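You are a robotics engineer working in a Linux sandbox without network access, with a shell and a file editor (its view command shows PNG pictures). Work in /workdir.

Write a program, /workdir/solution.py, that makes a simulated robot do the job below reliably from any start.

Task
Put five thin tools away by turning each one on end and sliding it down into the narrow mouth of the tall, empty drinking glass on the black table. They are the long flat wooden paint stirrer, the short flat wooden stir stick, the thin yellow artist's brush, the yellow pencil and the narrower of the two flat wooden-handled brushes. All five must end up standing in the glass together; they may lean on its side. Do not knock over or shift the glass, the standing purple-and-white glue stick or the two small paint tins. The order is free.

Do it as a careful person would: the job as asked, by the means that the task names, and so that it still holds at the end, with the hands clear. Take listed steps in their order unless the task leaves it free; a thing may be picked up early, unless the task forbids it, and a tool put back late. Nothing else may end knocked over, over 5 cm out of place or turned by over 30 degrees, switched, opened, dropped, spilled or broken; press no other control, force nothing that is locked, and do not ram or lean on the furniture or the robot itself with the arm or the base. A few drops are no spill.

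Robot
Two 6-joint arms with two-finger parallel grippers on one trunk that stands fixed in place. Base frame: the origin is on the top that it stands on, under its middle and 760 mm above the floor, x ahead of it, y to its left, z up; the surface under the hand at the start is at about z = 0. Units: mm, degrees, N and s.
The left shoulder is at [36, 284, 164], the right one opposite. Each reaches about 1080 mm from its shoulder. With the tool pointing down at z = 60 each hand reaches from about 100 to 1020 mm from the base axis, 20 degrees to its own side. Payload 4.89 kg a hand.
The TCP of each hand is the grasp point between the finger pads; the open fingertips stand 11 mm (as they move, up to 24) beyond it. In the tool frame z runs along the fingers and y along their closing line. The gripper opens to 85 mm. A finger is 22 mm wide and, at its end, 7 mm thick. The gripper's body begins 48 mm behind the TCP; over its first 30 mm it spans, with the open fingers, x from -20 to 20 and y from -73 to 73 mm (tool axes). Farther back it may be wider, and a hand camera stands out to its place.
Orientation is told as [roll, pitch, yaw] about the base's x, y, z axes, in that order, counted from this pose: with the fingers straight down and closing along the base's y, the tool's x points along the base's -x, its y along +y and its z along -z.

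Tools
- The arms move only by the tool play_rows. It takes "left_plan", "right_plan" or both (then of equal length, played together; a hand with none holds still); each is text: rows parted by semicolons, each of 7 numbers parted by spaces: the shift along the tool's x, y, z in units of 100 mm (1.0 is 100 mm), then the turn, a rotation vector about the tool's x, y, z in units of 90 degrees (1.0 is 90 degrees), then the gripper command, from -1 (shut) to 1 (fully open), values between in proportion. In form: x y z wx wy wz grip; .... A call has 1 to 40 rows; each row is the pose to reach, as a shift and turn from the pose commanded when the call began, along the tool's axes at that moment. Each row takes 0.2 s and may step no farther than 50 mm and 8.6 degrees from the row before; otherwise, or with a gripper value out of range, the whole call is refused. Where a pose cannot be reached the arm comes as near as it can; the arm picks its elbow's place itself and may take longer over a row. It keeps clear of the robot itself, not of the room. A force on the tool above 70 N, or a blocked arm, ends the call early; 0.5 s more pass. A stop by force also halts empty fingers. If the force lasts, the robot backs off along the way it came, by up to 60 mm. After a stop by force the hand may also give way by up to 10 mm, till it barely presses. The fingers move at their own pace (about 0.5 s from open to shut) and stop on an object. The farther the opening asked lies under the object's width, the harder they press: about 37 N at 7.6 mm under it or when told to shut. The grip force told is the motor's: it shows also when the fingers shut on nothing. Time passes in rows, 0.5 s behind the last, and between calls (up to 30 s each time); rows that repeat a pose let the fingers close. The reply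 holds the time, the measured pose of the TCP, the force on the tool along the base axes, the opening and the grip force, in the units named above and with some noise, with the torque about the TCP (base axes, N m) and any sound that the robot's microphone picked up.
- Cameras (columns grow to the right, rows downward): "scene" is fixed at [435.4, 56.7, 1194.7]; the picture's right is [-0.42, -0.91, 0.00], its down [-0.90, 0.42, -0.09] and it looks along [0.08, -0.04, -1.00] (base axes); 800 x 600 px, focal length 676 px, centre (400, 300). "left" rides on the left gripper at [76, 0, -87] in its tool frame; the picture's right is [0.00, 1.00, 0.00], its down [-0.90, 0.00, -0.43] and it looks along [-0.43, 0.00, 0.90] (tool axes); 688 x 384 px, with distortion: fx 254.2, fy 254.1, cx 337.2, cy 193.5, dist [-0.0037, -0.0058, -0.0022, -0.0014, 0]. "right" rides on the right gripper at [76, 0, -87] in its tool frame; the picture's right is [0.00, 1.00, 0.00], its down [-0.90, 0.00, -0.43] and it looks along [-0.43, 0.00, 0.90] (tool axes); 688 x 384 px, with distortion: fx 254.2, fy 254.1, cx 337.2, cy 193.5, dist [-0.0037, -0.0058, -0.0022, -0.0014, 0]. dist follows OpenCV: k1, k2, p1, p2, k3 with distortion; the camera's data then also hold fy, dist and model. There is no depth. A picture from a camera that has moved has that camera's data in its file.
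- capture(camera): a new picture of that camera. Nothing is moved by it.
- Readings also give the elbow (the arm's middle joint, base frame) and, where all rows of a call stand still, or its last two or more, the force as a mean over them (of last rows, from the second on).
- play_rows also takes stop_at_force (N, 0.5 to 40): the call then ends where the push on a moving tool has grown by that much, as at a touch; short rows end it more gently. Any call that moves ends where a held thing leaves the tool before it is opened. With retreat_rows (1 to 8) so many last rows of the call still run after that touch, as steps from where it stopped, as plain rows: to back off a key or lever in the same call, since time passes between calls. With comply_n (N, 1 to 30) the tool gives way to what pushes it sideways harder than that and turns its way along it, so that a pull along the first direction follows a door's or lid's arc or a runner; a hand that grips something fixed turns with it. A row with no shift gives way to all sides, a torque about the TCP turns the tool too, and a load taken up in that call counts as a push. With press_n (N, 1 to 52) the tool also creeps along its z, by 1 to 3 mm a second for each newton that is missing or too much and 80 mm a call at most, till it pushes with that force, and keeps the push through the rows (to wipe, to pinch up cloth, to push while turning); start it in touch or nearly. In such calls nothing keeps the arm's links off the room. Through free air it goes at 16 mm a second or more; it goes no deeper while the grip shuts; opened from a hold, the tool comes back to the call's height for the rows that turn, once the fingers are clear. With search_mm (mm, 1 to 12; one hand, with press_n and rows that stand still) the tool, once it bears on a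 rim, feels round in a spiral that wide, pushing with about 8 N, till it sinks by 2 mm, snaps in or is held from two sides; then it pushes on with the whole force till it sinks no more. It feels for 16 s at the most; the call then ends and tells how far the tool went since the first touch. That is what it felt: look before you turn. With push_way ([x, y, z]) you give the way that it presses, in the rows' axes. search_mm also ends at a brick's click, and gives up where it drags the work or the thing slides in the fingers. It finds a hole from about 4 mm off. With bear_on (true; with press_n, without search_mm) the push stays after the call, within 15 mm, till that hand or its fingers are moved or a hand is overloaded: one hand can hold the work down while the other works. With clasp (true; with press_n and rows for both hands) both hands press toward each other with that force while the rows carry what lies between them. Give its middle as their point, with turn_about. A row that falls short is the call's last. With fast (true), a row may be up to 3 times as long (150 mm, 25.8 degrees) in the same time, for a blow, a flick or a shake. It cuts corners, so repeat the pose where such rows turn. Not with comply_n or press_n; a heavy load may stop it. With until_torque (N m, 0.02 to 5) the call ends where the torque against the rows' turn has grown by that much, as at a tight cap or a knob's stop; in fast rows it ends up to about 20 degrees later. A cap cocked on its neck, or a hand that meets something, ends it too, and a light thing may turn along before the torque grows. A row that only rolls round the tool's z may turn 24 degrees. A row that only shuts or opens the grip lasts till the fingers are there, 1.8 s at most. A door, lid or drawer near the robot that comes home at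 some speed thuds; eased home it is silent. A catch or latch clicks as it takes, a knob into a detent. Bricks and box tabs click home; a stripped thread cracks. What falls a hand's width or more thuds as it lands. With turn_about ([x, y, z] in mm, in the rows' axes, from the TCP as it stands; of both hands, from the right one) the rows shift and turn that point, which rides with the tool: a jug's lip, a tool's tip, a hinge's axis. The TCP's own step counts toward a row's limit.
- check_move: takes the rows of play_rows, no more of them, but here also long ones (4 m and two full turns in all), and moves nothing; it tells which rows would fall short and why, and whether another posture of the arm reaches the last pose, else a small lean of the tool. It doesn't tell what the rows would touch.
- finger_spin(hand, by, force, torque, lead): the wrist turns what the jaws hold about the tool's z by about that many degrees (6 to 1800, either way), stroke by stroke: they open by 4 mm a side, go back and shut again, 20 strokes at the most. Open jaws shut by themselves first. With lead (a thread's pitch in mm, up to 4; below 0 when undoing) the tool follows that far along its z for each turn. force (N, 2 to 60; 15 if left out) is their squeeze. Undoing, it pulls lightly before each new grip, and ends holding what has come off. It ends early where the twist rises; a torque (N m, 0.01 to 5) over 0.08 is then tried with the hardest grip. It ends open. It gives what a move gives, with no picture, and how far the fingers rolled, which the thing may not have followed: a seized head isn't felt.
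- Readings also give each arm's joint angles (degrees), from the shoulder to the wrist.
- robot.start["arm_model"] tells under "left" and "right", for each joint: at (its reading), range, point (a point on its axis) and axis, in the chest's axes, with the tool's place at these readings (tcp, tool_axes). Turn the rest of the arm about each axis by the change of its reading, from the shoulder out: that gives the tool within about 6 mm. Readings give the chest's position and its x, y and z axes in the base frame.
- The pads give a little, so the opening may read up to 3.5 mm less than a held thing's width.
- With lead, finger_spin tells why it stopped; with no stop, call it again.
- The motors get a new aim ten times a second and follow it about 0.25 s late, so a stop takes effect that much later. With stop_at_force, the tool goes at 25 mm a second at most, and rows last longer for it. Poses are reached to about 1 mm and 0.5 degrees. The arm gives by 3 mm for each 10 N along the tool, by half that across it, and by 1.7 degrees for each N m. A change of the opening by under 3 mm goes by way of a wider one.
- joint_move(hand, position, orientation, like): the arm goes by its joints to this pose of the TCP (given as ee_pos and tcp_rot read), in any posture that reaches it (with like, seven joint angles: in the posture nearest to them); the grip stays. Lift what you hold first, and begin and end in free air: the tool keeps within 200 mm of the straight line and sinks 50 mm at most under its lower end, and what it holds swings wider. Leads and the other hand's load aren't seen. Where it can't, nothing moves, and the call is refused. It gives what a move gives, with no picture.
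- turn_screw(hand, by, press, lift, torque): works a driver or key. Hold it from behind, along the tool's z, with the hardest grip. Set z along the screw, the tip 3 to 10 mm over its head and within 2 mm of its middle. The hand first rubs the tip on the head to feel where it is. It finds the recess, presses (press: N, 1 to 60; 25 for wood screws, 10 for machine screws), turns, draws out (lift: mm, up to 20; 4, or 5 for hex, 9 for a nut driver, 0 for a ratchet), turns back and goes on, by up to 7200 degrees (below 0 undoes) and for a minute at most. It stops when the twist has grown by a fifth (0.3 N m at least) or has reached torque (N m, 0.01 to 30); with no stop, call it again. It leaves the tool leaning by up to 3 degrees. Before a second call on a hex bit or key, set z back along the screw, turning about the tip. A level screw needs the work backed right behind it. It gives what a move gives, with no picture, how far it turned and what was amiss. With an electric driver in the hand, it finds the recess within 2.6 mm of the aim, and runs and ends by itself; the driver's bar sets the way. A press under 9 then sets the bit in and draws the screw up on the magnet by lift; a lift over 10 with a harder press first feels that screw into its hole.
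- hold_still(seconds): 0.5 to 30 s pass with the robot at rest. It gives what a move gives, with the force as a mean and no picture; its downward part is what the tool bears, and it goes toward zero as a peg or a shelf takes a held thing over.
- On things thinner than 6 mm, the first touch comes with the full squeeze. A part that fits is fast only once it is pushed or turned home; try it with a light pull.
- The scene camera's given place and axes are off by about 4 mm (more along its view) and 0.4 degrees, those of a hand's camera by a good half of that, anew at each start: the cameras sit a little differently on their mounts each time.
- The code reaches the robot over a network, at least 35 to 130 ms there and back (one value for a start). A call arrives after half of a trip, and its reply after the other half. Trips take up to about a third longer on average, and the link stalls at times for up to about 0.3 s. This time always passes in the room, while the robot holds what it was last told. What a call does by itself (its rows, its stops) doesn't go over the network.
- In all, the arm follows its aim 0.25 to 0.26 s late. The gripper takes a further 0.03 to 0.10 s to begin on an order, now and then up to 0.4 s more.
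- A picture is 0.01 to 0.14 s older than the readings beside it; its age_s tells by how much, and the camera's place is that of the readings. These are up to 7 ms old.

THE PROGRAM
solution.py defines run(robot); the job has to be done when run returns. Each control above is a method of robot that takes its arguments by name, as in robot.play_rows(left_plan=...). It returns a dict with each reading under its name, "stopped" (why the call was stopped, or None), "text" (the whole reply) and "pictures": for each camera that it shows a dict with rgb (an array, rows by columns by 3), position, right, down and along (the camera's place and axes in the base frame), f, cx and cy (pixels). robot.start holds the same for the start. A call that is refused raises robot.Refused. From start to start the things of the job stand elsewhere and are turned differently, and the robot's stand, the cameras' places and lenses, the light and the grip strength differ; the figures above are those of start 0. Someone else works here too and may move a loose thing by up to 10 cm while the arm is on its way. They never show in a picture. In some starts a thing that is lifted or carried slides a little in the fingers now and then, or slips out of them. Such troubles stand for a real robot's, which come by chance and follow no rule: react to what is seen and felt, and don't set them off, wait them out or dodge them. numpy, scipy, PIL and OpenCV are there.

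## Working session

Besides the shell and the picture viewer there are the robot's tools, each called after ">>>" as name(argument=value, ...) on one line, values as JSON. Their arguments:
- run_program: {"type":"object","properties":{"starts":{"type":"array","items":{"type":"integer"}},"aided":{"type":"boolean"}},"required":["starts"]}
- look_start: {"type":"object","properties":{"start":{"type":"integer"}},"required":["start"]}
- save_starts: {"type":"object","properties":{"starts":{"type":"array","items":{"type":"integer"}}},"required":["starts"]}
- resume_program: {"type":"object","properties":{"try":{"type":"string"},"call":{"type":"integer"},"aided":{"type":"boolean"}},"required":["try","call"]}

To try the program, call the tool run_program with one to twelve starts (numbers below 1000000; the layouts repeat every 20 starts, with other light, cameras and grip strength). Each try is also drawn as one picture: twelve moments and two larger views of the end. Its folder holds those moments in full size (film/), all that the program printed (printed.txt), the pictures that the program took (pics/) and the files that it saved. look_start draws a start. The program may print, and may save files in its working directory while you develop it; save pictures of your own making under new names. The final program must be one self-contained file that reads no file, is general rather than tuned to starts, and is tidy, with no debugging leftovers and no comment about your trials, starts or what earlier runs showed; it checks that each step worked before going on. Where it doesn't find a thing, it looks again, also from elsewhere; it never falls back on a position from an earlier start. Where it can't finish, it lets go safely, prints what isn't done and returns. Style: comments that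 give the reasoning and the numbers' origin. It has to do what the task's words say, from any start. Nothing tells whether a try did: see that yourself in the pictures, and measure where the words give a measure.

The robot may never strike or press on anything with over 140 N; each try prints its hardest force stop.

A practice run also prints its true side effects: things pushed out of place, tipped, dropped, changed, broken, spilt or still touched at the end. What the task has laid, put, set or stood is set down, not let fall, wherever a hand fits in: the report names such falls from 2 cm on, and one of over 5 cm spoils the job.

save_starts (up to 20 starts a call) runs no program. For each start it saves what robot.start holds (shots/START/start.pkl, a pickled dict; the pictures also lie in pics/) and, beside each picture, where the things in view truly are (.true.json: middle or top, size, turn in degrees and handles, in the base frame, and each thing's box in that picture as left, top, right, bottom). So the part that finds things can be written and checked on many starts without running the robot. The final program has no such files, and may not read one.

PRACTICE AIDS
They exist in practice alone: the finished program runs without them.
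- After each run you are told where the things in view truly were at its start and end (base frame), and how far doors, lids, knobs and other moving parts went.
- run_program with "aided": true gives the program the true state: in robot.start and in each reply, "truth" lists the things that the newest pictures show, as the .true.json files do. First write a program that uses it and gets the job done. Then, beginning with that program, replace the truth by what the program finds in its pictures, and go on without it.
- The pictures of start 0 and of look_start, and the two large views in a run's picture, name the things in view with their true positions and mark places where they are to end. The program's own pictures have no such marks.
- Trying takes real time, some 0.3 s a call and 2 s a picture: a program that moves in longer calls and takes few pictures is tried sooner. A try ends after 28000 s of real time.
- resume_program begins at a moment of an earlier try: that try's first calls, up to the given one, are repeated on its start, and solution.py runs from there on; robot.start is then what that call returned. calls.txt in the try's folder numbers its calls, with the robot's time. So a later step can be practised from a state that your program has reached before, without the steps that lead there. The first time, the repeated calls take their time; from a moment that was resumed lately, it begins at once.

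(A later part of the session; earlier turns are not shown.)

```bash
cd /workdir; cat src/f_*.py; cat build.py dev/foot.py dev/ld.py dev/fake.py lg.sh
```

```text
# ---------------------------------------------------------------- the job

# Where each camera looks over the table from, as (eye, yaw, lift). Together they see all that the
# left arm reaches from several sides, and the fingers stay above everything on the table.
SURVEY = {"right": [((250, -200, 380), 0, 0), ((420, -330, 400), 90, 0), ((680, -250, 400), 70, 10),
                    ((400, -50, 380), -80, -10), ((330, -130, 330), 10, -25)],
          "left": [((400, 330, 400), 0, 0), ((650, 330, 400), 10, 0), ((800, 330, 380), -90, 0),
                   ((720, 80, 380), -10, 10), ((620, 160, 400), -90, -10), ((560, 0, 400), 70, 0),
                   ((420, 80, 400), 0, 0), ((300, -80, 380), -30, -10)]}
PARKED = {"left": np.array([330.0, 470.0, 400.0]), "right": np.array([330.0, -470.0, 400.0])}

# A tool's true lie scores 0.35 to 0.7, and what merely resembles it up to 0.27. Where it is
# expected anyway and only a part of it may show, less will do.
FOUND, CONFIRMED = 0.32, 0.22


class Job:
    """The left hand takes the tools. The right one lends its camera, to see from the side how a
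    tool sits in the fingers and how it stands in the glass."""

    def __init__(self, robot):
        self.robot = robot
        self.hand, self.watcher = Arm(robot, "left"), Arm(robot, "right")
        self.hand.other, self.watcher.other = self.watcher, self.hand
        self.room = Room()
        self.rng = np.random.default_rng(0)
        self.views, self.clutter, self.surveys = [], None, 0
        self.lost = {}      # by a tool's name: round which point to look for it anew

    # ------------------------------------------------------------ moving and looking

    def travel(self, arm, goal):
        route = plan_route(self.room, arm, goal)
        if route is None:
            raise Setback(f"the {arm.side} arm has no clear way")
        arm.swing(route, goal)

    def park(self, arm):
        if np.linalg.norm(arm.pose[0] - PARKED[arm.side]) > 20:
            self.travel(arm, (PARKED[arm.side], HAND_DOWN))

    def look_at(self, arm, target, *how, **options):
        """A view of a point; see looking_pose()."""
        arm.asked = 85.0
        self.travel(arm, looking_pose(self.room, arm, target, *how, **options))
        return arm.look()

    def survey(self):
        """Looks the whole table over, from other places each time, and finds all there is on it."""
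        room, views = self.room, []
        aside = heading(120.0 * self.surveys) * 50 * (self.surveys > 0)
        self.surveys += 1
        for arm, other in ((self.watcher, self.hand), (self.hand, self.watcher)):
            self.park(other)
            arm.asked = 85.0
            for eye, yaw, lift in SURVEY[arm.side]:
                pose = arm.eye_pose(eye + aside, yaw, lift)
                for rise in (0, 80):
                    if min(pose_gaps(arm, shifted(pose, rise * UP), 85, room.obstacles(arm))) > 25:
                        self.travel(arm, shifted(pose, rise * UP))
                        views.append(arm.look())
                        break
        self.views = views
        calibrate(views, [self.hand.mount, self.watcher.mount])
        LOG('calibrated', self.hand.mount.error, self.watcher.mount.error)  #D
        self.clutter = clutter_map(views)
        room.round = find_round_things(views)
        LOG('round', room.round)  #D
        if room.glass is None:
            self.find_glass(self.hand, room.round["glass"])
        if room.glass is not None:
            votes = Votes(views)
            room.lying.clear()
            for tool in SLOTS:
                if tool.name not in room.inside:
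                    self.spot(tool, views, votes)
        for view in views:      # only their features are needed from now on
            view.blurred.clear()

    def spot(self, tool, views, votes):
        """Notes where a tool lies, if the views show it outside the glass where no other tool is."""
        room = self.room
        for score, lie in search_tool(views, votes, tool, self.rng):
            LOG('spot', tool.name, round(score, 2), room.is_taken(tool, lie), DESC(tool, lie))  #D
            if score > FOUND and not room.is_taken(tool, lie) and not room.is_in_glass(tool, lie):
                room.lying[tool.name] = tool, rested(tool, lie)
                wide = wide_brush_beside(views, lie, self.rng) if tool is NARROW_BRUSH else None
                if wide:
                    room.lying[WIDE_BRUSH.name] = WIDE_BRUSH, wide
                return

    def search(self, tool, near):
        """For a tool that is not where it was: first round a point, then over the whole table.
        Tells whether it was found."""
        lying = self.room.lying
        lying.pop(tool.name, None)
        self.park(self.watcher)
        views = [self.look_at(self.hand, np.r_[near[:2], 20], 330, yaw, lift, roll)
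                 for yaw, lift, roll in ((0, 12, 0), (0, -15, 25), (0, -15, -25), (-80, -5, 0))]
        self.spot(tool, views, Votes(views))
        if tool.name not in lying:
            self.survey()
        return tool.name in lying

    def find_glass(self, arm, places):
        """Checks the places that may be the glass from close by, and tells whether one of them is.
        Its rim scores 0.34 to 0.57 there, and anything else up to 0.22."""
        room, best, least = self.room, None, 0.25
        room.doubts = [cylinder_balls(xy, 32 + 8 * bool(room.inside), room.top) for xy in places]
        for xy in places[:4]:
            try:
                views = [self.look_at(arm, np.r_[xy, GLASS_HEIGHT], 190, yaw, lift, roll)
                         for yaw, lift, roll in ((0, 5, 0), (0, -18, 25), (0, -18, -25))]
            except Setback:     # out of reach
                continue
            xy, score = fit_glass(views, xy, self.rng)
            LOG('glass', xy, score)  #D
            if score > least:
                best, least = xy, score
            if score > 0.33:
                break
        if best is not None:
            for _, lie in room.inside.values():
                lie.foot[:2] += best - room.glass
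            room.glass, room.doubts = best, []
        return best is not None

    # ------------------------------------------------------------ taking a tool

    def examine(self, tool):
        """Two close views from either side of a tool. Tells them, once they show it where it was
        last seen, and brings its lie and those of its neighbours up to date."""
        room = self.room
        for _ in range(4):
            if tool.name in self.lost or tool.name not in room.lying:
                if not self.search(tool, self.lost.pop(tool.name, room.glass)):
                    raise Setback("it is nowhere to be seen")
            lie = room.lying[tool.name][1]
            # Facing as it will for the grasp spares the wrist a half turn.
            grasp = plan_grasp(room, self.hand, tool, lie, for_glass=True)
            middle, yaw = lie.at(tool.length / 2), bearing((grasp.lie if grasp else lie).axis)
            views = [self.look_at(self.hand, middle, 120 + 0.55 * tool.length, yaw, -12, roll) for roll in (-27, 27)]
            neighbours = [other for other, its_lie in room.lying.values()
                          if other is not tool and ball_gap(other.balls(its_lie), tool.balls(lie)) < 30]
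            if neighbours:      # a finger has only 2 or 3 mm to spare between them
                calibrate(self.views + views, [self.hand.mount, self.watcher.mount])
                LOG('calibrated', self.hand.mount.error, self.watcher.mount.error)  #D
            for each in [tool] + neighbours:
                expected = room.lying[each.name][1]
                seen, score = find_near(views, each, expected, self.rng)
                LOG('close', each.name, round(score, 2), 'roll', round(np.degrees(np.arcsin(seen.across[2]))), DESC(each, seen))  #D
                seen = rested(each, seen)
                if score > 0.9 * FOUND and seen.off(expected, each.length) < 12:
                    room.lying[each.name] = each, seen
                elif each in SLOTS:
                    self.lost[each.name] = expected.at(each.length / 2)
            # A neighbour that has gone may now be in the fingers' way.
            for other in neighbours:
                if other.name in self.lost:
                    self.search(other, self.lost.pop(other.name))
            if tool.name in room.lying and tool.name not in self.lost:
                return views
        raise Setback("it does not stay where it was seen")

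    def choose_grasp(self, tool, lie):
        """A grasp, and whether it serves for the glass."""
        for for_glass in (True, False):
            grasp = plan_grasp(self.room, self.hand, tool, lie, for_glass)
            if grasp:
                return grasp, for_glass
        raise Setback("the fingers find no room to take it")

    def take(self, tool):
        """Picks a tool up. Tells whether it is held in a way that serves for the glass."""
        hand, room = self.hand, self.room
        self.park(self.watcher)
        for _ in range(3):
            views = self.examine(tool)
            grasp, for_glass = self.choose_grasp(tool, room.lying[tool.name][1])
            LOG('grasp', for_glass, grasp.tool is tool, grasp.choices, round(grasp.depth, 1), 'roll', round(np.degrees(np.arcsin(grasp.lie.across[2]))), 'cover', round(grasp.cover, 1), 'drop', round(grasp.drop, 1), pose_gaps(hand, grasp.pose, grasp.opening, room.obstacles(hand, but=tool.name)))  #D
            hand.asked = grasp.opening
            self.travel(hand, grasp.above(40))
            hand.line(grasp.above(22))
            # A last look, since things get moved while the arm is on its way.
            view = hand.look()
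            lie, score = fit_lie([view], grasp.tool, grasp.lie, [4, 1.5, 0, 1.5, 0, 0], self.rng)
            ends = [0, tool.length]  #D
            LOG('last look', round(score, 2), round(lie_score([view], grasp.tool, grasp.lie), 2), (lie.at(ends) - grasp.lie.at(ends)).ravel())  #D
            if score > CONFIRMED and lie.off(grasp.lie, tool.length) < 5:
                break
            hand.line(grasp.above(60))
        else:
            raise Setback("it does not stay where it was seen")
        lie = fit_lie(views + [view], grasp.tool, grasp.lie, [1.5, 0.7, 1.5, 0.7, 1.5, 0], self.rng)[0]
        LOG('final lie', DESC(grasp.tool, lie))  #D
        grasp = grasp.at(rested(grasp.tool, lie))

        self.close_on(grasp)
        del room.lying[tool.name]
        room.bedded.discard(tool.name)
        lifted = shifted(hand.pose, 25 * grasp.lie.normal)
        hand.line(lifted, shifted(lifted, 25 * UP))
        room.misses.clear()
        hand.look()  #D
        # Less than its width between the pads means that it has turned over.
        return for_glass and hand.opening > grasp.width - 3.5

    def close_on(self, grasp):
        """Goes down round a tool and shuts the fingers on it."""
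        hand, room, lie = self.hand, self.room, grasp.lie
        room.misses.append(lie.at(grasp.station))       # until the tool is lifted
        hand.line(grasp.above(grasp.depth + 8))
        hand.settle(grasp.above(grasp.depth + 8))
        # The fingertips find the surface under a tool by touch. The table's height is known well,
        # that of anything else only from the pictures.
        hand.feel(grasp.above(-4 * grasp.on_surface), force=2.5, step=1.0)
        early = (hand.pose[0] - grasp.pose[0]) @ lie.normal
        LOG('down', (hand.pose[0] - grasp.pose[0]) @ np.column_stack([lie.axis, lie.across, lie.normal]), hand.force)  #D
        if early > (4.5 if grasp.tool.name in room.bedded else 2.5):
            room.bedded.add(grasp.tool.name)
            hand.line(grasp.above(40))
            raise Setback("the fingers met something on the way down")
        hand.grip(0)
        LOG('shut', hand.opening, grasp.width, hand.force)  #D
        if hand.is_empty or hand.opening > grasp.width + 3.5:
            hand.grip(grasp.opening)
            hand.line(grasp.above(40))
            raise Setback("the fingers did not close on it")
        # Closing has brought it midway between the fingers.
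        in_hand = lie.into(hand.pose)
        hand.held = grasp.tool, Lie(in_hand.foot * [1, 0, 1], in_hand.axis * [1, 0, 1], in_hand.across * [0, 1, 0])

    def lay_down(self):
        """Lays the held tool flat on a free place."""
        hand = self.hand
        tool = hand.held[0]
        self.park(self.watcher)
        lie, pose = plan_lay_down(self.room, hand, self.clutter)
        LOG('lay down', DESC(tool, lie))  #D
        self.travel(hand, shifted(pose, 45 * UP))
        touched = hand.feel(shifted(pose, 12 * UP), force=2.5, step=5) \
            or hand.feel(shifted(pose, -3 * UP), force=2.5, step=1.5)
        if touched and hand.pose[0][2] > pose[0][2] + 10:
            # One end has come down first. A firmer push swings it flat between the pads.
            hand.feel(shifted(pose, 3 * UP), force=8, step=1.5)
        LOG('laid', touched, hand.pose[0] - pose[0], hand.force)  #D
        if touched:
            hand.line(shifted(hand.pose, 1.0 * UP))
        self.let_go(12)
        self.room.lying[tool.name] = (tool, lie) if tool in SLOTS else (tool.upended, lie.upended(tool.length))
        hand.line(shifted(hand.pose, 50 * UP))

    def let_go(self, wider):
        self.hand.held = None
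        self.hand.grip(self.hand.opening + wider)

    # ------------------------------------------------------------ the glass

    def watch(self):
        """The right camera's view of the glass and of what hangs over it, square to the hand."""
        return self.look_at(self.watcher, np.r_[self.room.glass, 130], 350, APPROACH + 90, 28)

    def measure_hold(self):
        """Finds how the tool sits in the fingers, where it may have slid or swung."""
        hand = self.hand
        views = [self.watch(), hand.look()]
        tool, in_hand = hand.held
        lie, score = find_in_fingers(views, tool, in_hand, hand.pose, self.rng)
        LOG('in hand', round(score, 2), [round(lie_score([v], tool, lie), 2) for v in views], ((lie.at([0, tool.length]) - in_hand.out_of(hand.pose).at([0, tool.length])) @ np.column_stack([lie.axis, lie.across, lie.normal])).ravel(), DESC(tool, lie))  #D
        if score < CONFIRMED:
            raise Setback("it is not seen in the fingers")
        hand.held = tool, lie.into(hand.pose)

    def glass_has_stayed(self):
        """The right camera looks down on the rim, past the hand that waits over it."""
        glass = self.room.glass
        view = self.look_at(self.watcher, np.r_[glass, GLASS_HEIGHT], 230, APPROACH, sight=ASIDE)
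        xy, score = fit_glass([view], glass, self.rng)
        LOG('glass check', round(score, 2), xy - glass, np.linalg.norm(view.eye - np.r_[glass, GLASS_HEIGHT]).round())  #D
        return score > 0.2 and np.linalg.norm(xy - glass) < 4

    def follow_glass(self):
        """Finds the glass again, within the 10 cm that it may have been moved."""
< truncated lines 284-294 >
...here."""
        lie, _ = plan_way_in(self.room, self.hand, slot, [], self.rng)
        rise = self.room.top - GLASS_FLOOR + 25
        self.travel(self.hand, shifted(carrying_pose(self.hand.held[1], lie), rise * lie.axis))

    def stand_in_glass(self, slot):
        """Slides the held tool down to the glass's floor and lets go."""
        hand, room = self.hand, self.room
        self.hover(slot)
        if not self.glass_has_stayed():
            self.follow_glass()
            self.hover(slot)
        blocked = []
        for _ in range(4):
            self.measure_hold()
            tool, in_hand = hand.held
            lie, drop = plan_way_in(room, hand, slot, blocked, self.rng)
            pose = carrying_pose(in_hand, lie)
            entry = shifted(pose, (room.top - GLASS_FLOOR + 12) * lie.axis)
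            hand.line(entry)
            hand.settle(entry)
            # Long rows for most of the way, short ones for a gentle touch of the floor.
            if not hand.feel(shifted(pose, (max(drop, 0) + 10) * lie.axis), force=2.0, step=7):
                hand.feel(shifted(pose, drop * lie.axis), force=2.0, step=1.2)
            reached = in_hand.out_of(hand.pose)
            LOG('inserted', reached.foot - lie.foot, hand.force, DESC(tool, reached))  #D
            if reached.foot[2] < GLASS_FLOOR + max(MOST_DROP, drop + 4):
                break
            blocked.append(lie)
            hand.line(shifted(hand.pose, (room.top + 25 - reached.foot[2]) * lie.axis))
        else:
            raise Setback("its way into the glass is blocked")
        self.let_go(7)
        room.inside[tool.name] = tool, Lie(np.r_[reached.foot[:2], GLASS_FLOOR], reached.axis, reached.across)
        hand.line(shifted(hand.pose, -55 * hand.pose[1][:, 2]))

    def look_into_glass(self, newcomer):
        """Finds how the tools stand in the glass. Tells whether the newcomer is seen among them."""
        room = self.room
        mouth = np.r_[room.glass, 110]
        views = [self.look_at(self.hand, mouth, 250, APPROACH, 22), self.watch(),
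                 self.look_at(self.hand, mouth, 250, APPROACH, -5, -35)]
        LOG('glass after', *fit_glass(views[::2], room.glass, self.rng))  #D
        upright = Lie(np.r_[room.glass, GLASS_FLOOR], UP)
        guesses = [room.inside[newcomer.name]] if newcomer.name in room.inside \
            else [(newcomer, upright), (newcomer.upended, upright)]
        (seen, score), tool = max(((find_in_glass(views, tool, lie, room.glass, self.rng), tool)
                                   for tool, lie in guesses), key=lambda fit: fit[0][1])
        LOG('newcomer', tool.name, round(score, 2), room.is_taken(tool, seen), DESC(tool, seen))  #D
        is_there = score > FOUND + 0.08 * room.is_taken(tool, seen)
        if is_there:
            room.inside[tool.name] = tool, seen
        for name, (tool, lie) in room.inside.items():
            if name != newcomer.name:
                # They hide each other, so one is taken to have moved only if that fits clearly better.
                seen, score = find_in_glass(views, tool, lie, room.glass, self.rng)
                LOG('standing', name, round(score, 2), round(lie_score(views, tool, lie), 2), room.is_taken(tool, seen), DESC(tool, seen))  #D
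                if score > max(FOUND, lie_score(views, tool, lie) + 0.04) and not room.is_taken(tool, seen):
                    room.inside[name] = tool, seen
        return is_there

    # ------------------------------------------------------------ all of it

    def put_away(self, tool):
        room = self.room
        if not self.take(tool):
            self.lay_down()
            if not self.take(tool):
                raise Setback("it cannot be held by its end")
        self.stand_in_glass(SLOTS[tool])
        if not self.look_into_glass(tool):
            # The others may hide it: it counts as inside if it is nowhere on the table.
            released = room.inside.pop(tool.name)
            if self.search(tool, room.glass):
                raise Setback("it did not stay in the glass")
            room.inside[tool.name] = released

    def recover(self):
        """After a setback: the hand comes free and empty, and what it has dropped is looked for."""
        hand, room = self.hand, self.room
        dropped = None
        if hand.held and hand.is_empty:
            dropped, hand.held = hand.held[0] if hand.held[0] in SLOTS else hand.held[0].upended, None
            # Until it is found, it may as well have come to stand in the glass or against it.
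            room.doubts = [cylinder_balls(room.glass, 45, GLASS_FLOOR + dropped.length)]
            room.lying.pop(dropped.name, None)
        if hand.pose[0][2] < 260:
            hand.line(shifted(hand.pose, 60 * UP))
        if hand.held:
            self.lay_down()
        elif dropped and (self.search(dropped, hand.pose[0]) or self.look_into_glass(dropped)):
            room.doubts = []

    def do(self):
        room = self.room
        for _ in range(3):
            if room.glass is None:
                self.survey()
        if room.glass is None:
            raise Setback("the glass is nowhere to be seen")
        # Six tries for each tool, and four more at the end, when the others are out of its way.
        troubled = False
        for tool in [tool for tries in (6, 4) for tool in SLOTS for _ in range(tries)]:
            try:
                if troubled:
                    self.recover()
                    troubled = False
                if tool.name not in room.inside:
                    LOG('=====', tool.name)  #D
                    self.put_away(tool)
            except (Setback, self.robot.Refused) as setback:
                print(f"{tool.name}: {setback}")
                LOG('SETBACK', setback)  #D
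                troubled = True
        if troubled:
            self.recover()

    def withdraw(self):
        """Both hands end empty and away from the things."""
        hand = self.hand
        if hand.held:
            hand.feel(shifted(hand.pose, -hand.pose[0][2] * UP), force=4, step=4)
            self.let_go(20)
            hand.line(shifted(hand.pose, 80 * UP))
        for arm in (self.watcher, hand):
            self.park(arm)


def run(robot):
    job = Job(robot)
    for step in (job.do, job.withdraw):
        try:
            step()
        except (Setback, robot.Refused) as setback:
            print(f"stopped: {setback}")
    left = [tool.name for tool in SLOTS if tool.name not in job.room.inside]
    print("not in the glass: " + ", ".join(left) if left else "all five tools stand in the glass")
import glob,sys,re
s=''.join(open(f).read() for f in sorted(glob.glob('/workdir/src/[a-f]_*.py')))
if len(sys.argv)>1 and sys.argv[1]=='final':
    s=''.join(l for l in s.splitlines(True) if not l.rstrip().endswith('#D'))
else:
    s+=open('/workdir/dev/foot.py').read()
    for extra in sys.argv[1:]: s+=open(extra).read()
compile(s,'solution.py','exec')
open('/workdir/solution.py','w').write(s); print(len(s.splitlines()),'lines')


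# ======== development wrapper
import pickle, time, sys, traceback
np.set_printoptions(suppress=True, precision=2, linewidth=250)
_S = {'t': 0, 'truth': {}, 'n': 0, 'f': None, 'state': None, 'job': None}
_TN = {'stir stick': 'wooden stir stick', 'paint stirrer': 'wooden paint paddle', 'pencil': 'pencil', "artist's brush": 'yellow artist brush', 'narrow brush': 'narrow chip brush'}
def LOG(*a):
    if _S['f'] is None: _S['f'] = open('log.txt', 'w')
    print('%6.1f' % _S['t'], *a, file=_S['f'], flush=True)
def DESC(tool, lie):
    t = _S['truth'].get(_TN.get(tool.name))
    s = f'mid {lie.at(tool.length/2).round(1)} yaw {bearing(lie.axis):.1f} tilt {np.degrees(np.arcsin(lie.axis[2])):.1f}'
    return s + (f"  || true {t['centre']} {t['yaw']} {t['tilt']}" if t else '')
class _Robot:
    def __init__(s, r):
        s.r = r; s.Refused = r.Refused; s.start = r.start; _S['state'] = r.start; s.note(r.start)
    def note(s, rep):
        for t in rep.get('truth', []) or []:
            if 'size' not in t or 'cap' in t['name']: continue
            if 'tin' in t['name']: t = dict(t, name='tin' + str(int(t['centre'][0] > 650)))
            o = _S['truth'].get(t['name'])
            if o is None or np.abs(np.array(o['centre']) - t['centre']).max() > 1.5:
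                LOG('      TRUE', t['name'], t['centre'], t['yaw'], t['tilt'], t['foot_top_z'])
                _S['truth'][t['name']] = t
    def play_rows(s, **k):
        try: rep = s.r.play_rows(**k)
        except s.Refused as e:
            LOG('REFUSED', e); raise
        _S['t'] = rep['t']; _S['state'] = rep
        h = 'left' if 'left_plan' in k else 'right'
        fr = sys._getframe(1); names = []
        while fr and fr.f_code.co_name not in ('do', 'run', '_run'): names.append(fr.f_code.co_name); fr = fr.f_back
        _S['n'] += 1
        snd = [l for l in rep['text'].split('\n') if 'sound' in l or 'heard' in l]
        LOG('   .', _S['n'], h[0], '<'.join(n for n in names if n not in ('play', 'follow', 'put_away')), k[h + '_plan'].count(';') + 1, rep[h + '_ee_pos'], rep[h + '_tcp_rot'], rep[h + '_opening'], rep[h + '_ft_force'], (rep['stopped'] or '')[:110], *snd)
        s.note(rep); return rep
    def capture(s, camera):
        rep = s.r.capture(camera=camera); _S['n'] += 1
        fr = sys._getframe(2)
        while fr.f_code.co_name in ('look_at', '<listcomp>', 'watch'): fr = fr.f_back
        j = _S['job']
        pk = lambda d: {n: (t in SLOTS or t is WIDE_BRUSH, l.foot, l.axis, l.across) for n, (t, l) in d.items()}
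        know = dict(glass=j.room.glass, inside=pk(j.room.inside), lying=pk(j.room.lying), held=pk({j.hand.held[0].name: j.hand.held}) if j.hand.held else {}, mounts=[j.hand.mount.error, j.watcher.mount.error])
        st = {k: v for k, v in _S['state'].items() if k not in ('pictures', 'truth')}
        pickle.dump(dict(rep, state=st, know=know), open(f"{_S['n']:03d}_{fr.f_code.co_name}.pkl", 'wb'))
        s.note(rep); return rep
_init = Job.__init__
def _new_init(self, robot):
    _init(self, robot); _S['job'] = self
Job.__init__ = _new_init
_run = run
def run(robot):
    t0 = time.time()
    try: _run(_Robot(robot))
    except Exception:
        LOG(traceback.format_exc()); print(traceback.format_exc()[-600:])
    LOG('real', time.time() - t0, 'cpu', time.process_time())
import glob,pickle,sys,time
for f in sorted(glob.glob('/workdir/src/[a-f]_*.py')): exec(compile(open(f).read(),f,'exec'))
np.set_printoptions(suppress=True,precision=2,linewidth=200)
def rpy2R(a): return Rotation.from_euler('xyz',a,degrees=True).as_matrix()@HAND_DOWN
def load(run,cal=True):
    M={'left':Mount(),'right':Mount()}; V=[]
    for f in sorted(glob.glob(run+'/[0-9]*.pkl'),key=lambda f:int(f.split('/')[-1].split('_')[0])):
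        r=pickle.load(open(f,'rb')); h,c=list(r['pictures'].items())[0]
        if h=='scene': continue
        s=r['state']; v=View(c,(np.array(s[h+'_ee_pos']),rpy2R(s[h+'_tcp_rot'])),s[h+'_opening'],M[h])
        v.tag=f.split('/')[-1][:-4]; v.hand=h; v.truth={t['name']:t for t in r.get('truth',[])}; V.append(v)
    import os
    if cal:
        if os.path.exists('/workdir/cache/'+run.split('/')[-1]+'.npy'):
            for m,e in zip(M.values(),np.load('/workdir/cache/'+run.split('/')[-1]+'.npy')): m.adjust(e)
        else:
            t=time.time(); n=calibrate([v for v in V if 'survey' in v.tag][:16],list(M.values())); print('cal',n,[m.error for m in M.values()],time.time()-t)
            try: np.save('/workdir/cache/'+run.split('/')[-1]+'.npy',[m.error for m in M.values()])
            except OSError: pass
    return V
def save(name,ims,cols):
    ims=[np.clip(i if i.ndim==3 else np.dstack([i]*3),0,255).astype(np.uint8) for i in ims]
    h=max(i.shape[0] for i in ims); w=max(i.shape[1] for i in ims)
    M=np.zeros((h*((len(ims)+cols-1)//cols),w*cols,3),np.uint8)
    for k,i in enumerate(ims): M[k//cols*h:k//cols*h+i.shape[0],k%cols*w:k%cols*w+i.shape[1]]=i
    cv2.imwrite('/workdir/pics/'+name,M[...,::-1])
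LOG=print
DESC=lambda t,l: describe(t,l)
TN={STICK:'wooden stir stick',PADDLE:'wooden paint paddle',PENCIL:'pencil',ARTIST_BRUSH:'yellow artist brush',NARROW_BRUSH:'narrow chip brush'}
def describe(tool,lie): return f'mid {lie.at(tool.length/2).round(1)} yaw {bearing(lie.axis):.1f} tilt {np.degrees(np.arcsin(lie.axis[2])):.1f}'
def draw(v,tool,lie,im,sc=1,col=(0,255,0)):
    for s,sd in zip(tool.stations,tool.sides):
        q=(v.project(lie.at(s)+lie.across*sd*tool.half_width(s))[0]+.5)*sc-.5; cv2.circle(im,(int(q[0]),int(q[1])),1,col,-1)
BY={t.name:t for t in list(SLOTS)+[WIDE_BRUSH]}
def know(run,v):
    k=pickle.load(open(run+'/'+v.tag+'.pkl','rb'))['know']
    un=lambda d:{n:((BY[n] if b else BY[n].upended),Lie(f,a,c)) for n,(b,f,a,c) in d.items()}
    return dict(k,inside=un(k['inside']),lying=un(k['lying']),held=un(k['held']))
def tru(vs,name):
    for v in vs[::-1]:
        t=v.truth.get(TN[BY[name]])
        if t: return f"|| {t['centre']} {t['yaw']} {t['tilt']}"
class FakeRobot:
    def __init__(s,n):
        s.start=pickle.load(open(f'/workdir/shots/{n%20}/start.pkl','rb'))
def world(run,v,rounds=None):
    """Job state as it was at view v"""
    n=int(run.split('start')[-1]); job=Job(FakeRobot(n)); k=know(run,v)
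    st=pickle.load(open(run+'/'+v.tag+'.pkl','rb'))['state']
    for a in (job.hand,job.watcher): a.note(st)
    job.room.glass=k['glass']; job.room.lying=k['lying']; job.room.inside=k['inside']
    job.hand.held=list(k['held'].values())[0] if k['held'] else None
    line=[l for l in open(run+'/log.txt') if ' round {' in l][0]
    job.room.round=eval(line.split(' round ')[1].replace('array','np.array'))
    return job
# perfect kinematic robot for checking plans offline
class KinRobot:
    class Refused(Exception): pass
    def __init__(s,n):
        s.start=pickle.load(open(f'/workdir/shots/{n%20}/start.pkl','rb')); s.st={k:v for k,v in s.start.items() if k!='pictures'}
        s.ch={h:Chain(s.start,h) for h in('left','right')}; s.truth=[]
    def play_rows(s,left_plan=None,right_plan=None,**k):
        h,plan=('left',left_plan) if left_plan else ('right',right_plan)
        r=np.array(plan.split(';')[-1].split(),float); p,R=read_pose(s.st,h)
        p,R=p+R@r[:3]*100,R@turn(r[3:6]*np.pi/2)
        j=s.ch[h].inverse((p,R)); assert j is not None,(p,R)
        s.st=dict(s.st); s.st[h+'_ee_pos']=list(p.round(1)); s.st[h+'_tcp_rot']=list(Rotation.from_matrix(R@HAND_DOWN).as_euler('xyz',degrees=True).round(2))
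        s.st[h+'_joint angles']=list(np.insert(np.degrees(j),2,0)); s.st[h+'_opening']=(r[6]+1)*42.5; s.st['stopped']=None; s.st['truth']=s.truth
        return s.st
    def capture(s,camera): return dict(pictures={camera:s.start['pictures'][camera]},truth=s.truth)
#!/bin/bash
# lg.sh run : short log
awk '!($1+0<70 && /TRUE/)' /workdir/runs/$1/log.txt | grep -v "   \. \|enamel\|^ \[\|calibrated\|round {" | sed 's/np.float64//g; s/\(\.[0-9][0-9]\)[0-9]*/\1/g' | cut -c1-200
```

```bash
cd /workdir; sed -n 280,298p src/f_job.py; ls runs/007_start15 | head -80; ./lg.sh 007_start15 | head -120
```

```text
        return score > 0.2 and np.linalg.norm(xy - glass) < 4

    def follow_glass(self):
        """Finds the glass again, within the 10 cm that it may have been moved."""
        was = self.room.glass
        self.park(self.hand)
        views = [self.look_at(self.watcher, np.r_[was, GLASS_HEIGHT], 300, yaw, lift, roll)
                 for yaw, lift, roll in ((0, 10, 0), (0, -18, 25), (0, -18, -25), (60, -25, 0))]
        places = [xy for _, xy in rim_peaks(views, "glass") if np.linalg.norm(xy - was) < 130]
        if not self.find_glass(self.watcher, places + [was]):
            raise Setback("the glass is not where it was")
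        self.park(self.watcher)

    def hover(self, slot):
        """Turns the held tool on end over the glass, its foot above all that stands in there."""
        lie, _ = plan_way_in(self.room, self.hand, slot, [], self.rng)
        rise = self.room.top - GLASS_FLOOR + 25
        self.travel(self.hand, shifted(carrying_pose(self.hand.held[1], lie), rise * lie.axis))

003_survey.pkl
005_survey.pkl
007_survey.pkl
009_survey.pkl
011_survey.pkl
014_survey.pkl
016_survey.pkl
018_survey.pkl
020_survey.pkl
022_survey.pkl
024_survey.pkl
026_survey.pkl
028_survey.pkl
030_find_glass.pkl
032_find_glass.pkl
034_find_glass.pkl
036_examine.pkl
038_examine.pkl
041_take.pkl
048_take.pkl
051_look_into_glass.pkl
053_look_into_glass.pkl
055_look_into_glass.pkl
058_search.pkl
060_search.pkl
062_search.pkl
064_search.pkl
066_examine.pkl
068_examine.pkl
071_take.pkl
082_examine.pkl
084_examine.pkl
087_take.pkl
100_examine.pkl
102_examine.pkl
105_take.pkl
114_take.pkl
122_examine.pkl
124_examine.pkl
127_take.pkl
135_take.pkl
138_measure_hold.pkl
139_measure_hold.pkl
148_look_into_glass.pkl
150_look_into_glass.pkl
152_look_into_glass.pkl
155_examine.pkl
157_examine.pkl
160_take.pkl
169_take.pkl
172_measure_hold.pkl
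173_measure_hold.pkl
180_look_into_glass.pkl
182_look_into_glass.pkl
184_look_into_glass.pkl
187_examine.pkl
189_examine.pkl
192_take.pkl
202_take.pkl
205_search.pkl
207_search.pkl
209_search.pkl
211_search.pkl
213_examine.pkl
215_examine.pkl
218_take.pkl
228_take.pkl
236_examine.pkl
238_examine.pkl
241_take.pkl
248_take.pkl
251_measure_hold.pkl
252_measure_hold.pkl
262_look_into_glass.pkl
264_look_into_glass.pkl
266_look_into_glass.pkl
269_examine.pkl
271_examine.pkl
274_take.pkl
283_take.pkl
  80.0 glass [582.01  55.77] 0.44
  80.0 spot stir stick 0.69 False mid [830.   -0.3  73.4] yaw -90.2 tilt 0.3  || true [830.0, 0.0, 73.0] -90.0 0
  80.0 spot narrow brush 0.44 False mid [ 381.8 -238.1   47.3] yaw -5.7 tilt 26.4  || true [382.0, -238.0, 46.0] -6.0 26
  80.0 wide 0.44 mid [ 385.3 -282.7   47. ] yaw -10.0 tilt 23.6 [-0.04  0.9   0.44]
  80.0 spot artist's brush 0.57 False mid [ 375.1 -214.    42.9] yaw 0.8 tilt 28.1  || true [375.0, -214.0, 42.0] 0.0 26
  80.0 spot pencil 0.63 False mid [785.9 231.9   4.9] yaw -173.0 tilt -1.8  || true [785.0, 232.0, 4.0] -173.0 0
  80.0 spot paint stirrer 0.64 False mid [499.9 180.1  74.4] yaw 90.1 tilt 0.0  || true [500.0, 180.0, 74.0] -90.0 0
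  80.0 ===== stir stick
 117.9 close stir stick 0.7 roll 0 mid [830.4   0.1  73. ] yaw -89.9 tilt 0.2  || true [830.0, 0.0, 73.0] -90.0 0
 117.9 grasp True False 62 154.0 10 6 roll 0 cover 9.1 drop 4.4 ((24.44), (52.14))
 122.2 last look 0.38 0.37 [-0.38 -0.27  0.    0.09 -0.27  0.  ]
 122.2 final lie mid [830.4   0.1  73.2] yaw 90.0 tilt -0.5  || true [830.0, 0.0, 73.0] -90.0 0
 162.8 down False [ 0.31 -0.59 -0.62] [ 0.2  0.7 -0.3]
 164.3 shut 18.1 18.0 [-0.3 -0.7  0.7]
 165.6       TRUE wooden stir stick [832.0, 0.0, 121.0] -90.0 2 [118.0, 124.0]
 165.6 lifted 0.64 (0.69, 'mid [831.9  -0.1 122.8] yaw 89.8 tilt 1.0  || true [832.0, 0.0, 121.0] -90.0 2')
 165.6 way in 0.0 ab [[13.   -0.  ]
 174.7       TRUE wooden stir stick [653.0, -43.0, 60.0] -116.0 49 [2.0, 118.0]
 174.7 SETBACK the left arm was stopped on its way
 177.6       TRUE wooden stir stick [637.0, 11.0, 1.0] -145.0 0 [0.0, 2.0]
 186.9 glass after [581.07  55.6 ] 0.45
 186.9 newcomer stir stick 0.1 False mid [599.   48.4  87.9] yaw 53.2 tilt 74.9  || true [637.0, 11.0, 1.0] -145.0 0
 186.9 ===== stir stick
 210.2 spot stir stick 0.67 False mid [637.3  11.5   0.9] yaw -144.9 tilt -0.7  || true [637.0, 11.0, 1.0] -145.0 0
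 221.5 close stir stick 0.7 roll 0 mid [637.1  11.7  -0.2] yaw -145.2 tilt -0.2  || true [637.0, 11.0, 1.0] -145.0 0
 221.5 grasp False True 90 28 0.5 6 roll 0 cover 22.0 drop 133.0 ((45.15), (6.71))
 228.3 last look 0.44 0.41 [ 0.71  0.99 -0.    1.21  0.27 -0.  ]
 228.3 final lie mid [637.4  11.8   0.1] yaw -145.0 tilt 0.2  || true [637.0, 11.0, 1.0] -145.0 0
 236.9 down True [ 1.26  0.43 -0.8 ] [ 0.8 -0.4  0. ]
 239.8 shut 0.0 18.0 [0.5 0.1 3.8]
 243.3 SETBACK the fingers did not close on it
 244.9 ===== stir stick
 251.9 close stir stick 0.71 roll 0 mid [638.2  10.5   0.4] yaw -145.3 tilt -0.4  || true [637.0, 11.0, 1.0] -145.0 0
 251.9 grasp False True 90 28 0.5 6 roll 0 cover 22.0 drop 133.0 ((46.04), (7.57))
 259.3 last look 0.43 0.41 [0.03 0.68 0.   0.44 0.08 0.  ]
 259.3 final lie mid [638.2  10.6   0.6] yaw -145.1 tilt 0.2  || true [637.0, 11.0, 1.0] -145.0 0
 268.6 down True [ 0.2  -1.23 -0.7 ] [0.6 0.3 0.1]
 271.3 shut 0.0 18.0 [ 0.3 -0.1  2.9]
 274.3 SETBACK the fingers did not close on it
 276.0 ===== narrow brush
 289.1       TRUE gold paint bottle [611.0, -272.0, 107.0] -98.0 0 [61.0, 153.0]
 289.1 close narrow brush 0.45 roll 9 mid [ 381.7 -238.6   46.6] yaw -5.6 tilt 25.4  || true [382.0, -238.0, 46.0] -6.0 26
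 289.1 close wide brush 0.42 roll 26 mid [ 384.8 -282.6   46.8] yaw -9.7 tilt 24.0
 289.1 close artist's brush 0.56 roll 1 mid [ 375.  -214.1   42.2] yaw 0.4 tilt 27.7  || true [375.0, -214.0, 42.0] 0.0 26
 289.1 grasp False True 90 98 3.5 2 roll 0 cover 22.0 drop 63.0 ((1.77), (29.62))
 302.2 last look 0.39 0.38 [ 0.09  0.32  0.03 -0.01 -0.6   0.03]
 302.2 final lie mid [ 381.9 -238.8   46.3] yaw -5.7 tilt 25.0  || true [382.0, -238.0, 46.0] -6.0 26
 312.1       TRUE yellow artist brush [375.0, -211.0, 42.0] -2.0 26 [-1.0, 86.0]
 312.1 down False [ 0.57  1.53 -1.13] [-0.3 -0.7 -0.4]
 313.6 shut 17.9 16.32 [ 0.8 -0.3  0.2]
 315.0       TRUE narrow chip brush [370.0, -236.0, 95.0] -6.0 27 [47.0, 142.0]
 315.0 lifted 0.17 (0.31, 'mid [ 369.7 -236.1   96.8] yaw -5.5 tilt 24.8  || true [370.0, -236.0, 95.0] -6.0 27')
 315.0 lay down mid [346. -66.   3.] yaw 74.3 tilt 0.0  || true [370.0, -236.0, 95.0] -6.0 27
 323.8       TRUE narrow chip brush [348.0, -69.0, 51.0] 75.0 4 [43.0, 58.0]
 326.4       TRUE narrow chip brush [344.0, -65.0, 13.0] 75.0 4 [6.0, 21.0]
 328.3       TRUE narrow chip brush [345.0, -65.0, 7.0] 75.0 4 [-1.0, 14.0]
 328.3 laid True [-0.74  0.82  3.2 ] [0.  0.3 0.5]
 331.0       TRUE narrow chip brush [343.0, -65.0, 5.0] 74.0 1 [0.0, 10.0]
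 338.6 close narrow brush 0.41 roll -2 mid [344.2 -63.9   4.7] yaw 74.3 tilt -0.2  || true [343.0, -65.0, 5.0] 74.0 1
 338.6 grasp True True 76 162 2.5 6 roll 0 cover 19.3 drop 0.0 ((112.23), (23.79))
 343.4 last look 0.37 0.36 [-0.58 -0.2  -0.    1.02 -0.66 -0.  ]
 343.4 final lie mid [344.1 -64.3   4.8] yaw 74.2 tilt -0.3  || true [343.0, -65.0, 5.0] 74.0 1
 350.8 down True [-0.12  0.21 -1.05] [-0.2 -0.4  0.5]
 353.6 shut 31.9 31.0 [-0.2  0.3  3.2]
 355.0       TRUE narrow chip brush [344.0, -63.0, 53.0] 74.0 1 [47.0, 58.0]
 355.0 lifted 0.36 (0.44, 'mid [344.7 -63.1  57.2] yaw 74.4 tilt -2.9  || true [344.0, -63.0, 53.0] 74.0 1')
 355.0 way in 0.0 ab [[ 4.    0.  ]
 363.8       TRUE narrow chip brush [601.0, 44.0, 271.0] -32.0 89 [174.0, 368.0]
 369.4 in hand 0.37 [0.36, 0.38] [-1.75 -0.78 -7.16 -1.35 -0.01  5.3 ] mid [600.5  44.1 271.1] yaw -12.3 tilt 89.5  || true [601.0, 44.0, 271.0] -32.0 89
 369.4 way in 0.0 ab [[ 4.    0.  ]
 372.8       TRUE narrow chip brush [603.0, 43.0, 257.0] -30.0 86 [160.0, 354.0]
 375.0       TRUE narrow chip brush [602.0, 45.0, 257.0] -34.0 86 [160.0, 355.0]
 381.3       TRUE narrow chip brush [592.0, 50.0, 120.0] -31.0 86 [23.0, 217.0]
 384.4       TRUE narrow chip brush [592.0, 49.0, 111.0] -31.0 86 [14.0, 208.0]
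 384.4 inserted True [-0.24 -1.18  0.8 ] [0.8 0.5 0.9] mid [591.5  49.3 111.5] yaw -27.9 tilt 85.8  || true [592.0, 49.0, 111.0] -31.0 86
 386.1       TRUE narrow chip brush [594.0, 48.0, 111.0] -30.0 84 [14.0, 208.0]
 395.5 glass after [581.07  55.8 ] 0.50
 395.5 newcomer narrow brush 0.43 False mid [594.4  48.1 112. ] yaw -35.7 tilt 83.9  || true [594.0, 48.0, 111.0] -30.0 84
 395.5 ===== artist's brush
 412.7 close artist's brush 0.56 roll 2 mid [ 375.1 -210.9   41.9] yaw -1.4 tilt 27.5  || true [375.0, -211.0, 42.0] -2.0 26
 412.7 grasp True True 76 166 3.5 6 roll 0 cover 14.9 drop 0.0 ((4.11), (18.78))
 417.1 last look 0.55 0.51 [0.68 0.58 0.34 0.66 0.12 0.34]
 417.1 final lie mid [ 375.3 -210.7   42.3] yaw -1.5 tilt 27.4  || true [375.0, -211.0, 42.0] -2.0 26
 426.5       TRUE wide chip brush [384.0, -283.0, 42.0] -10.0 28 [-6.0, 90.0]
 426.5 down False [-1.72  0.75  0.01] [-0.1 -0.3 -0.6]
 428.0 shut 9.1 7.97 [-0.5  0.6  0.1]
 429.5       TRUE yellow artist brush [364.0, -208.0, 89.0] -1.0 26 [46.0, 132.0]
 429.5 lifted 0.31 (0.62, 'mid [ 365.9 -208.5   90.1] yaw -1.2 tilt 23.0  || true [364.0, -208.0, 89.0] -1.0 26')
 429.5 way in 0.0 ab [[ -4.   -13.  ]
 435.8       TRUE yellow artist brush [570.0, 24.0, 321.0] -69.0 87 [231.0, 411.0]
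 440.9 in hand 0.56 [0.59, 0.53] [-0.5  -0.18  2.61 -0.45 -2.59 -0.76] mid [569.2  23.3 321.5] yaw -81.2 tilt 85.0  || true [570.0, 24.0, 321.0] -69.0 87
 440.9 way in 0.0 ab [[ -4.   -13.  ]
 443.4       TRUE yellow artist brush [573.0, 27.0, 309.0] -73.0 88 [219.0, 399.0]
 452.0       TRUE yellow artist brush [574.0, 40.0, 114.0] -81.0 88 [24.0, 204.0]
 455.2       TRUE yellow artist brush [573.0, 41.0, 104.0] -74.0 88 [14.0, 194.0]
 455.2 inserted True [-0.07 -0.11  0.16] [ 1.  -0.2  0.8] mid [572.4  40.1 103.9] yaw -86.6 tilt 86.0  || true [573.0, 41.0, 104.0] -74.0 88
 456.7       TRUE yellow artist brush [579.0, 37.0, 103.0] -50.0 83 [14.0, 193.0]
 468.0 glass after [580.66  55.64] 0.56
 468.0 newcomer artist's brush 0.54 False mid [578.8  36.8 103.1] yaw -49.8 tilt 83.0  || true [579.0, 37.0, 103.0] -50.0 83
 468.0 standing narrow brush 0.36 0.35 False mid [594.9  45.7 112.4] yaw -20.3 tilt 85.3  || true [594.0, 48.0, 111.0] -30.0 84
 468.0 ===== pencil
 482.7 close pencil 0.61 roll 0 mid [786.9 231.6   3.2] yaw -173.0 tilt -1.5  || true [785.0, 232.0, 4.0] -173.0 0
 482.7 grasp True False 76 164.0 3.4 6 roll 0 cover 14.5 drop 0.0 ((140.21), (22.46))
 486.6 last look 0.7 0.69 [ 0.13 -0.57  0.    0.07 -0.12  0.  ]
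 486.6 final lie mid [786.8 231.4   3.1] yaw 7.0 tilt 1.5  || true [785.0, 232.0, 4.0] -173.0 0
 496.6 down True [ 0.47  0.51 -0.35] [-1.  -0.6 -0.6]
 499.3 shut 7.4 7.76 [-0.7 -0.1  0.3]
 500.6       TRUE pencil [785.0, 230.0, 54.0] -173.0 0 [50.0, 58.0]
 500.6 lifted 0.65 (0.7, 'mid [784.9 229.4  58.4] yaw 6.9 tilt -0.8  || true [785.0, 230.0, 54.0] -173.0 0')
 500.6 way in 0.0 ab [[-4.   14.  ]
 506.0       TRUE pencil [841.0, 136.0, 4.0] 177.0 0 [0.0, 8.0]
 506.0 SETBACK the left arm was stopped on its way
 506.0 ===== pencil
 520.2 spot pencil 0.62 False mid [840.7 135.9   6.1] yaw 176.9 tilt -2.1  || true [841.0, 136.0, 4.0] 177.0 0
 535.0 close pencil 0.61 roll 0 mid [842.5 136.6   5.1] yaw 176.7 tilt 0.1  || true [841.0, 136.0, 4.0] 177.0 0
 535.0 grasp False False 90 94.0 3.4 6 roll 0 cover 22.0 drop 67.0 ((74.23), (26.5))
 544.6 last look 0.57 0.48 [ 3.03 -2.11  0.    3.08 -1.33  0.  ]
 544.6 final lie mid [842.3 136.3   4.6] yaw -3.3 tilt 1.0  || true [841.0, 136.0, 4.0] 177.0 0
 555.0 down True [ 0.67  0.21 -0.3 ] [0.1 0.3 0.1]
 557.7 shut 7.7 7.8 [-0.4 -0.7  1.1]
```

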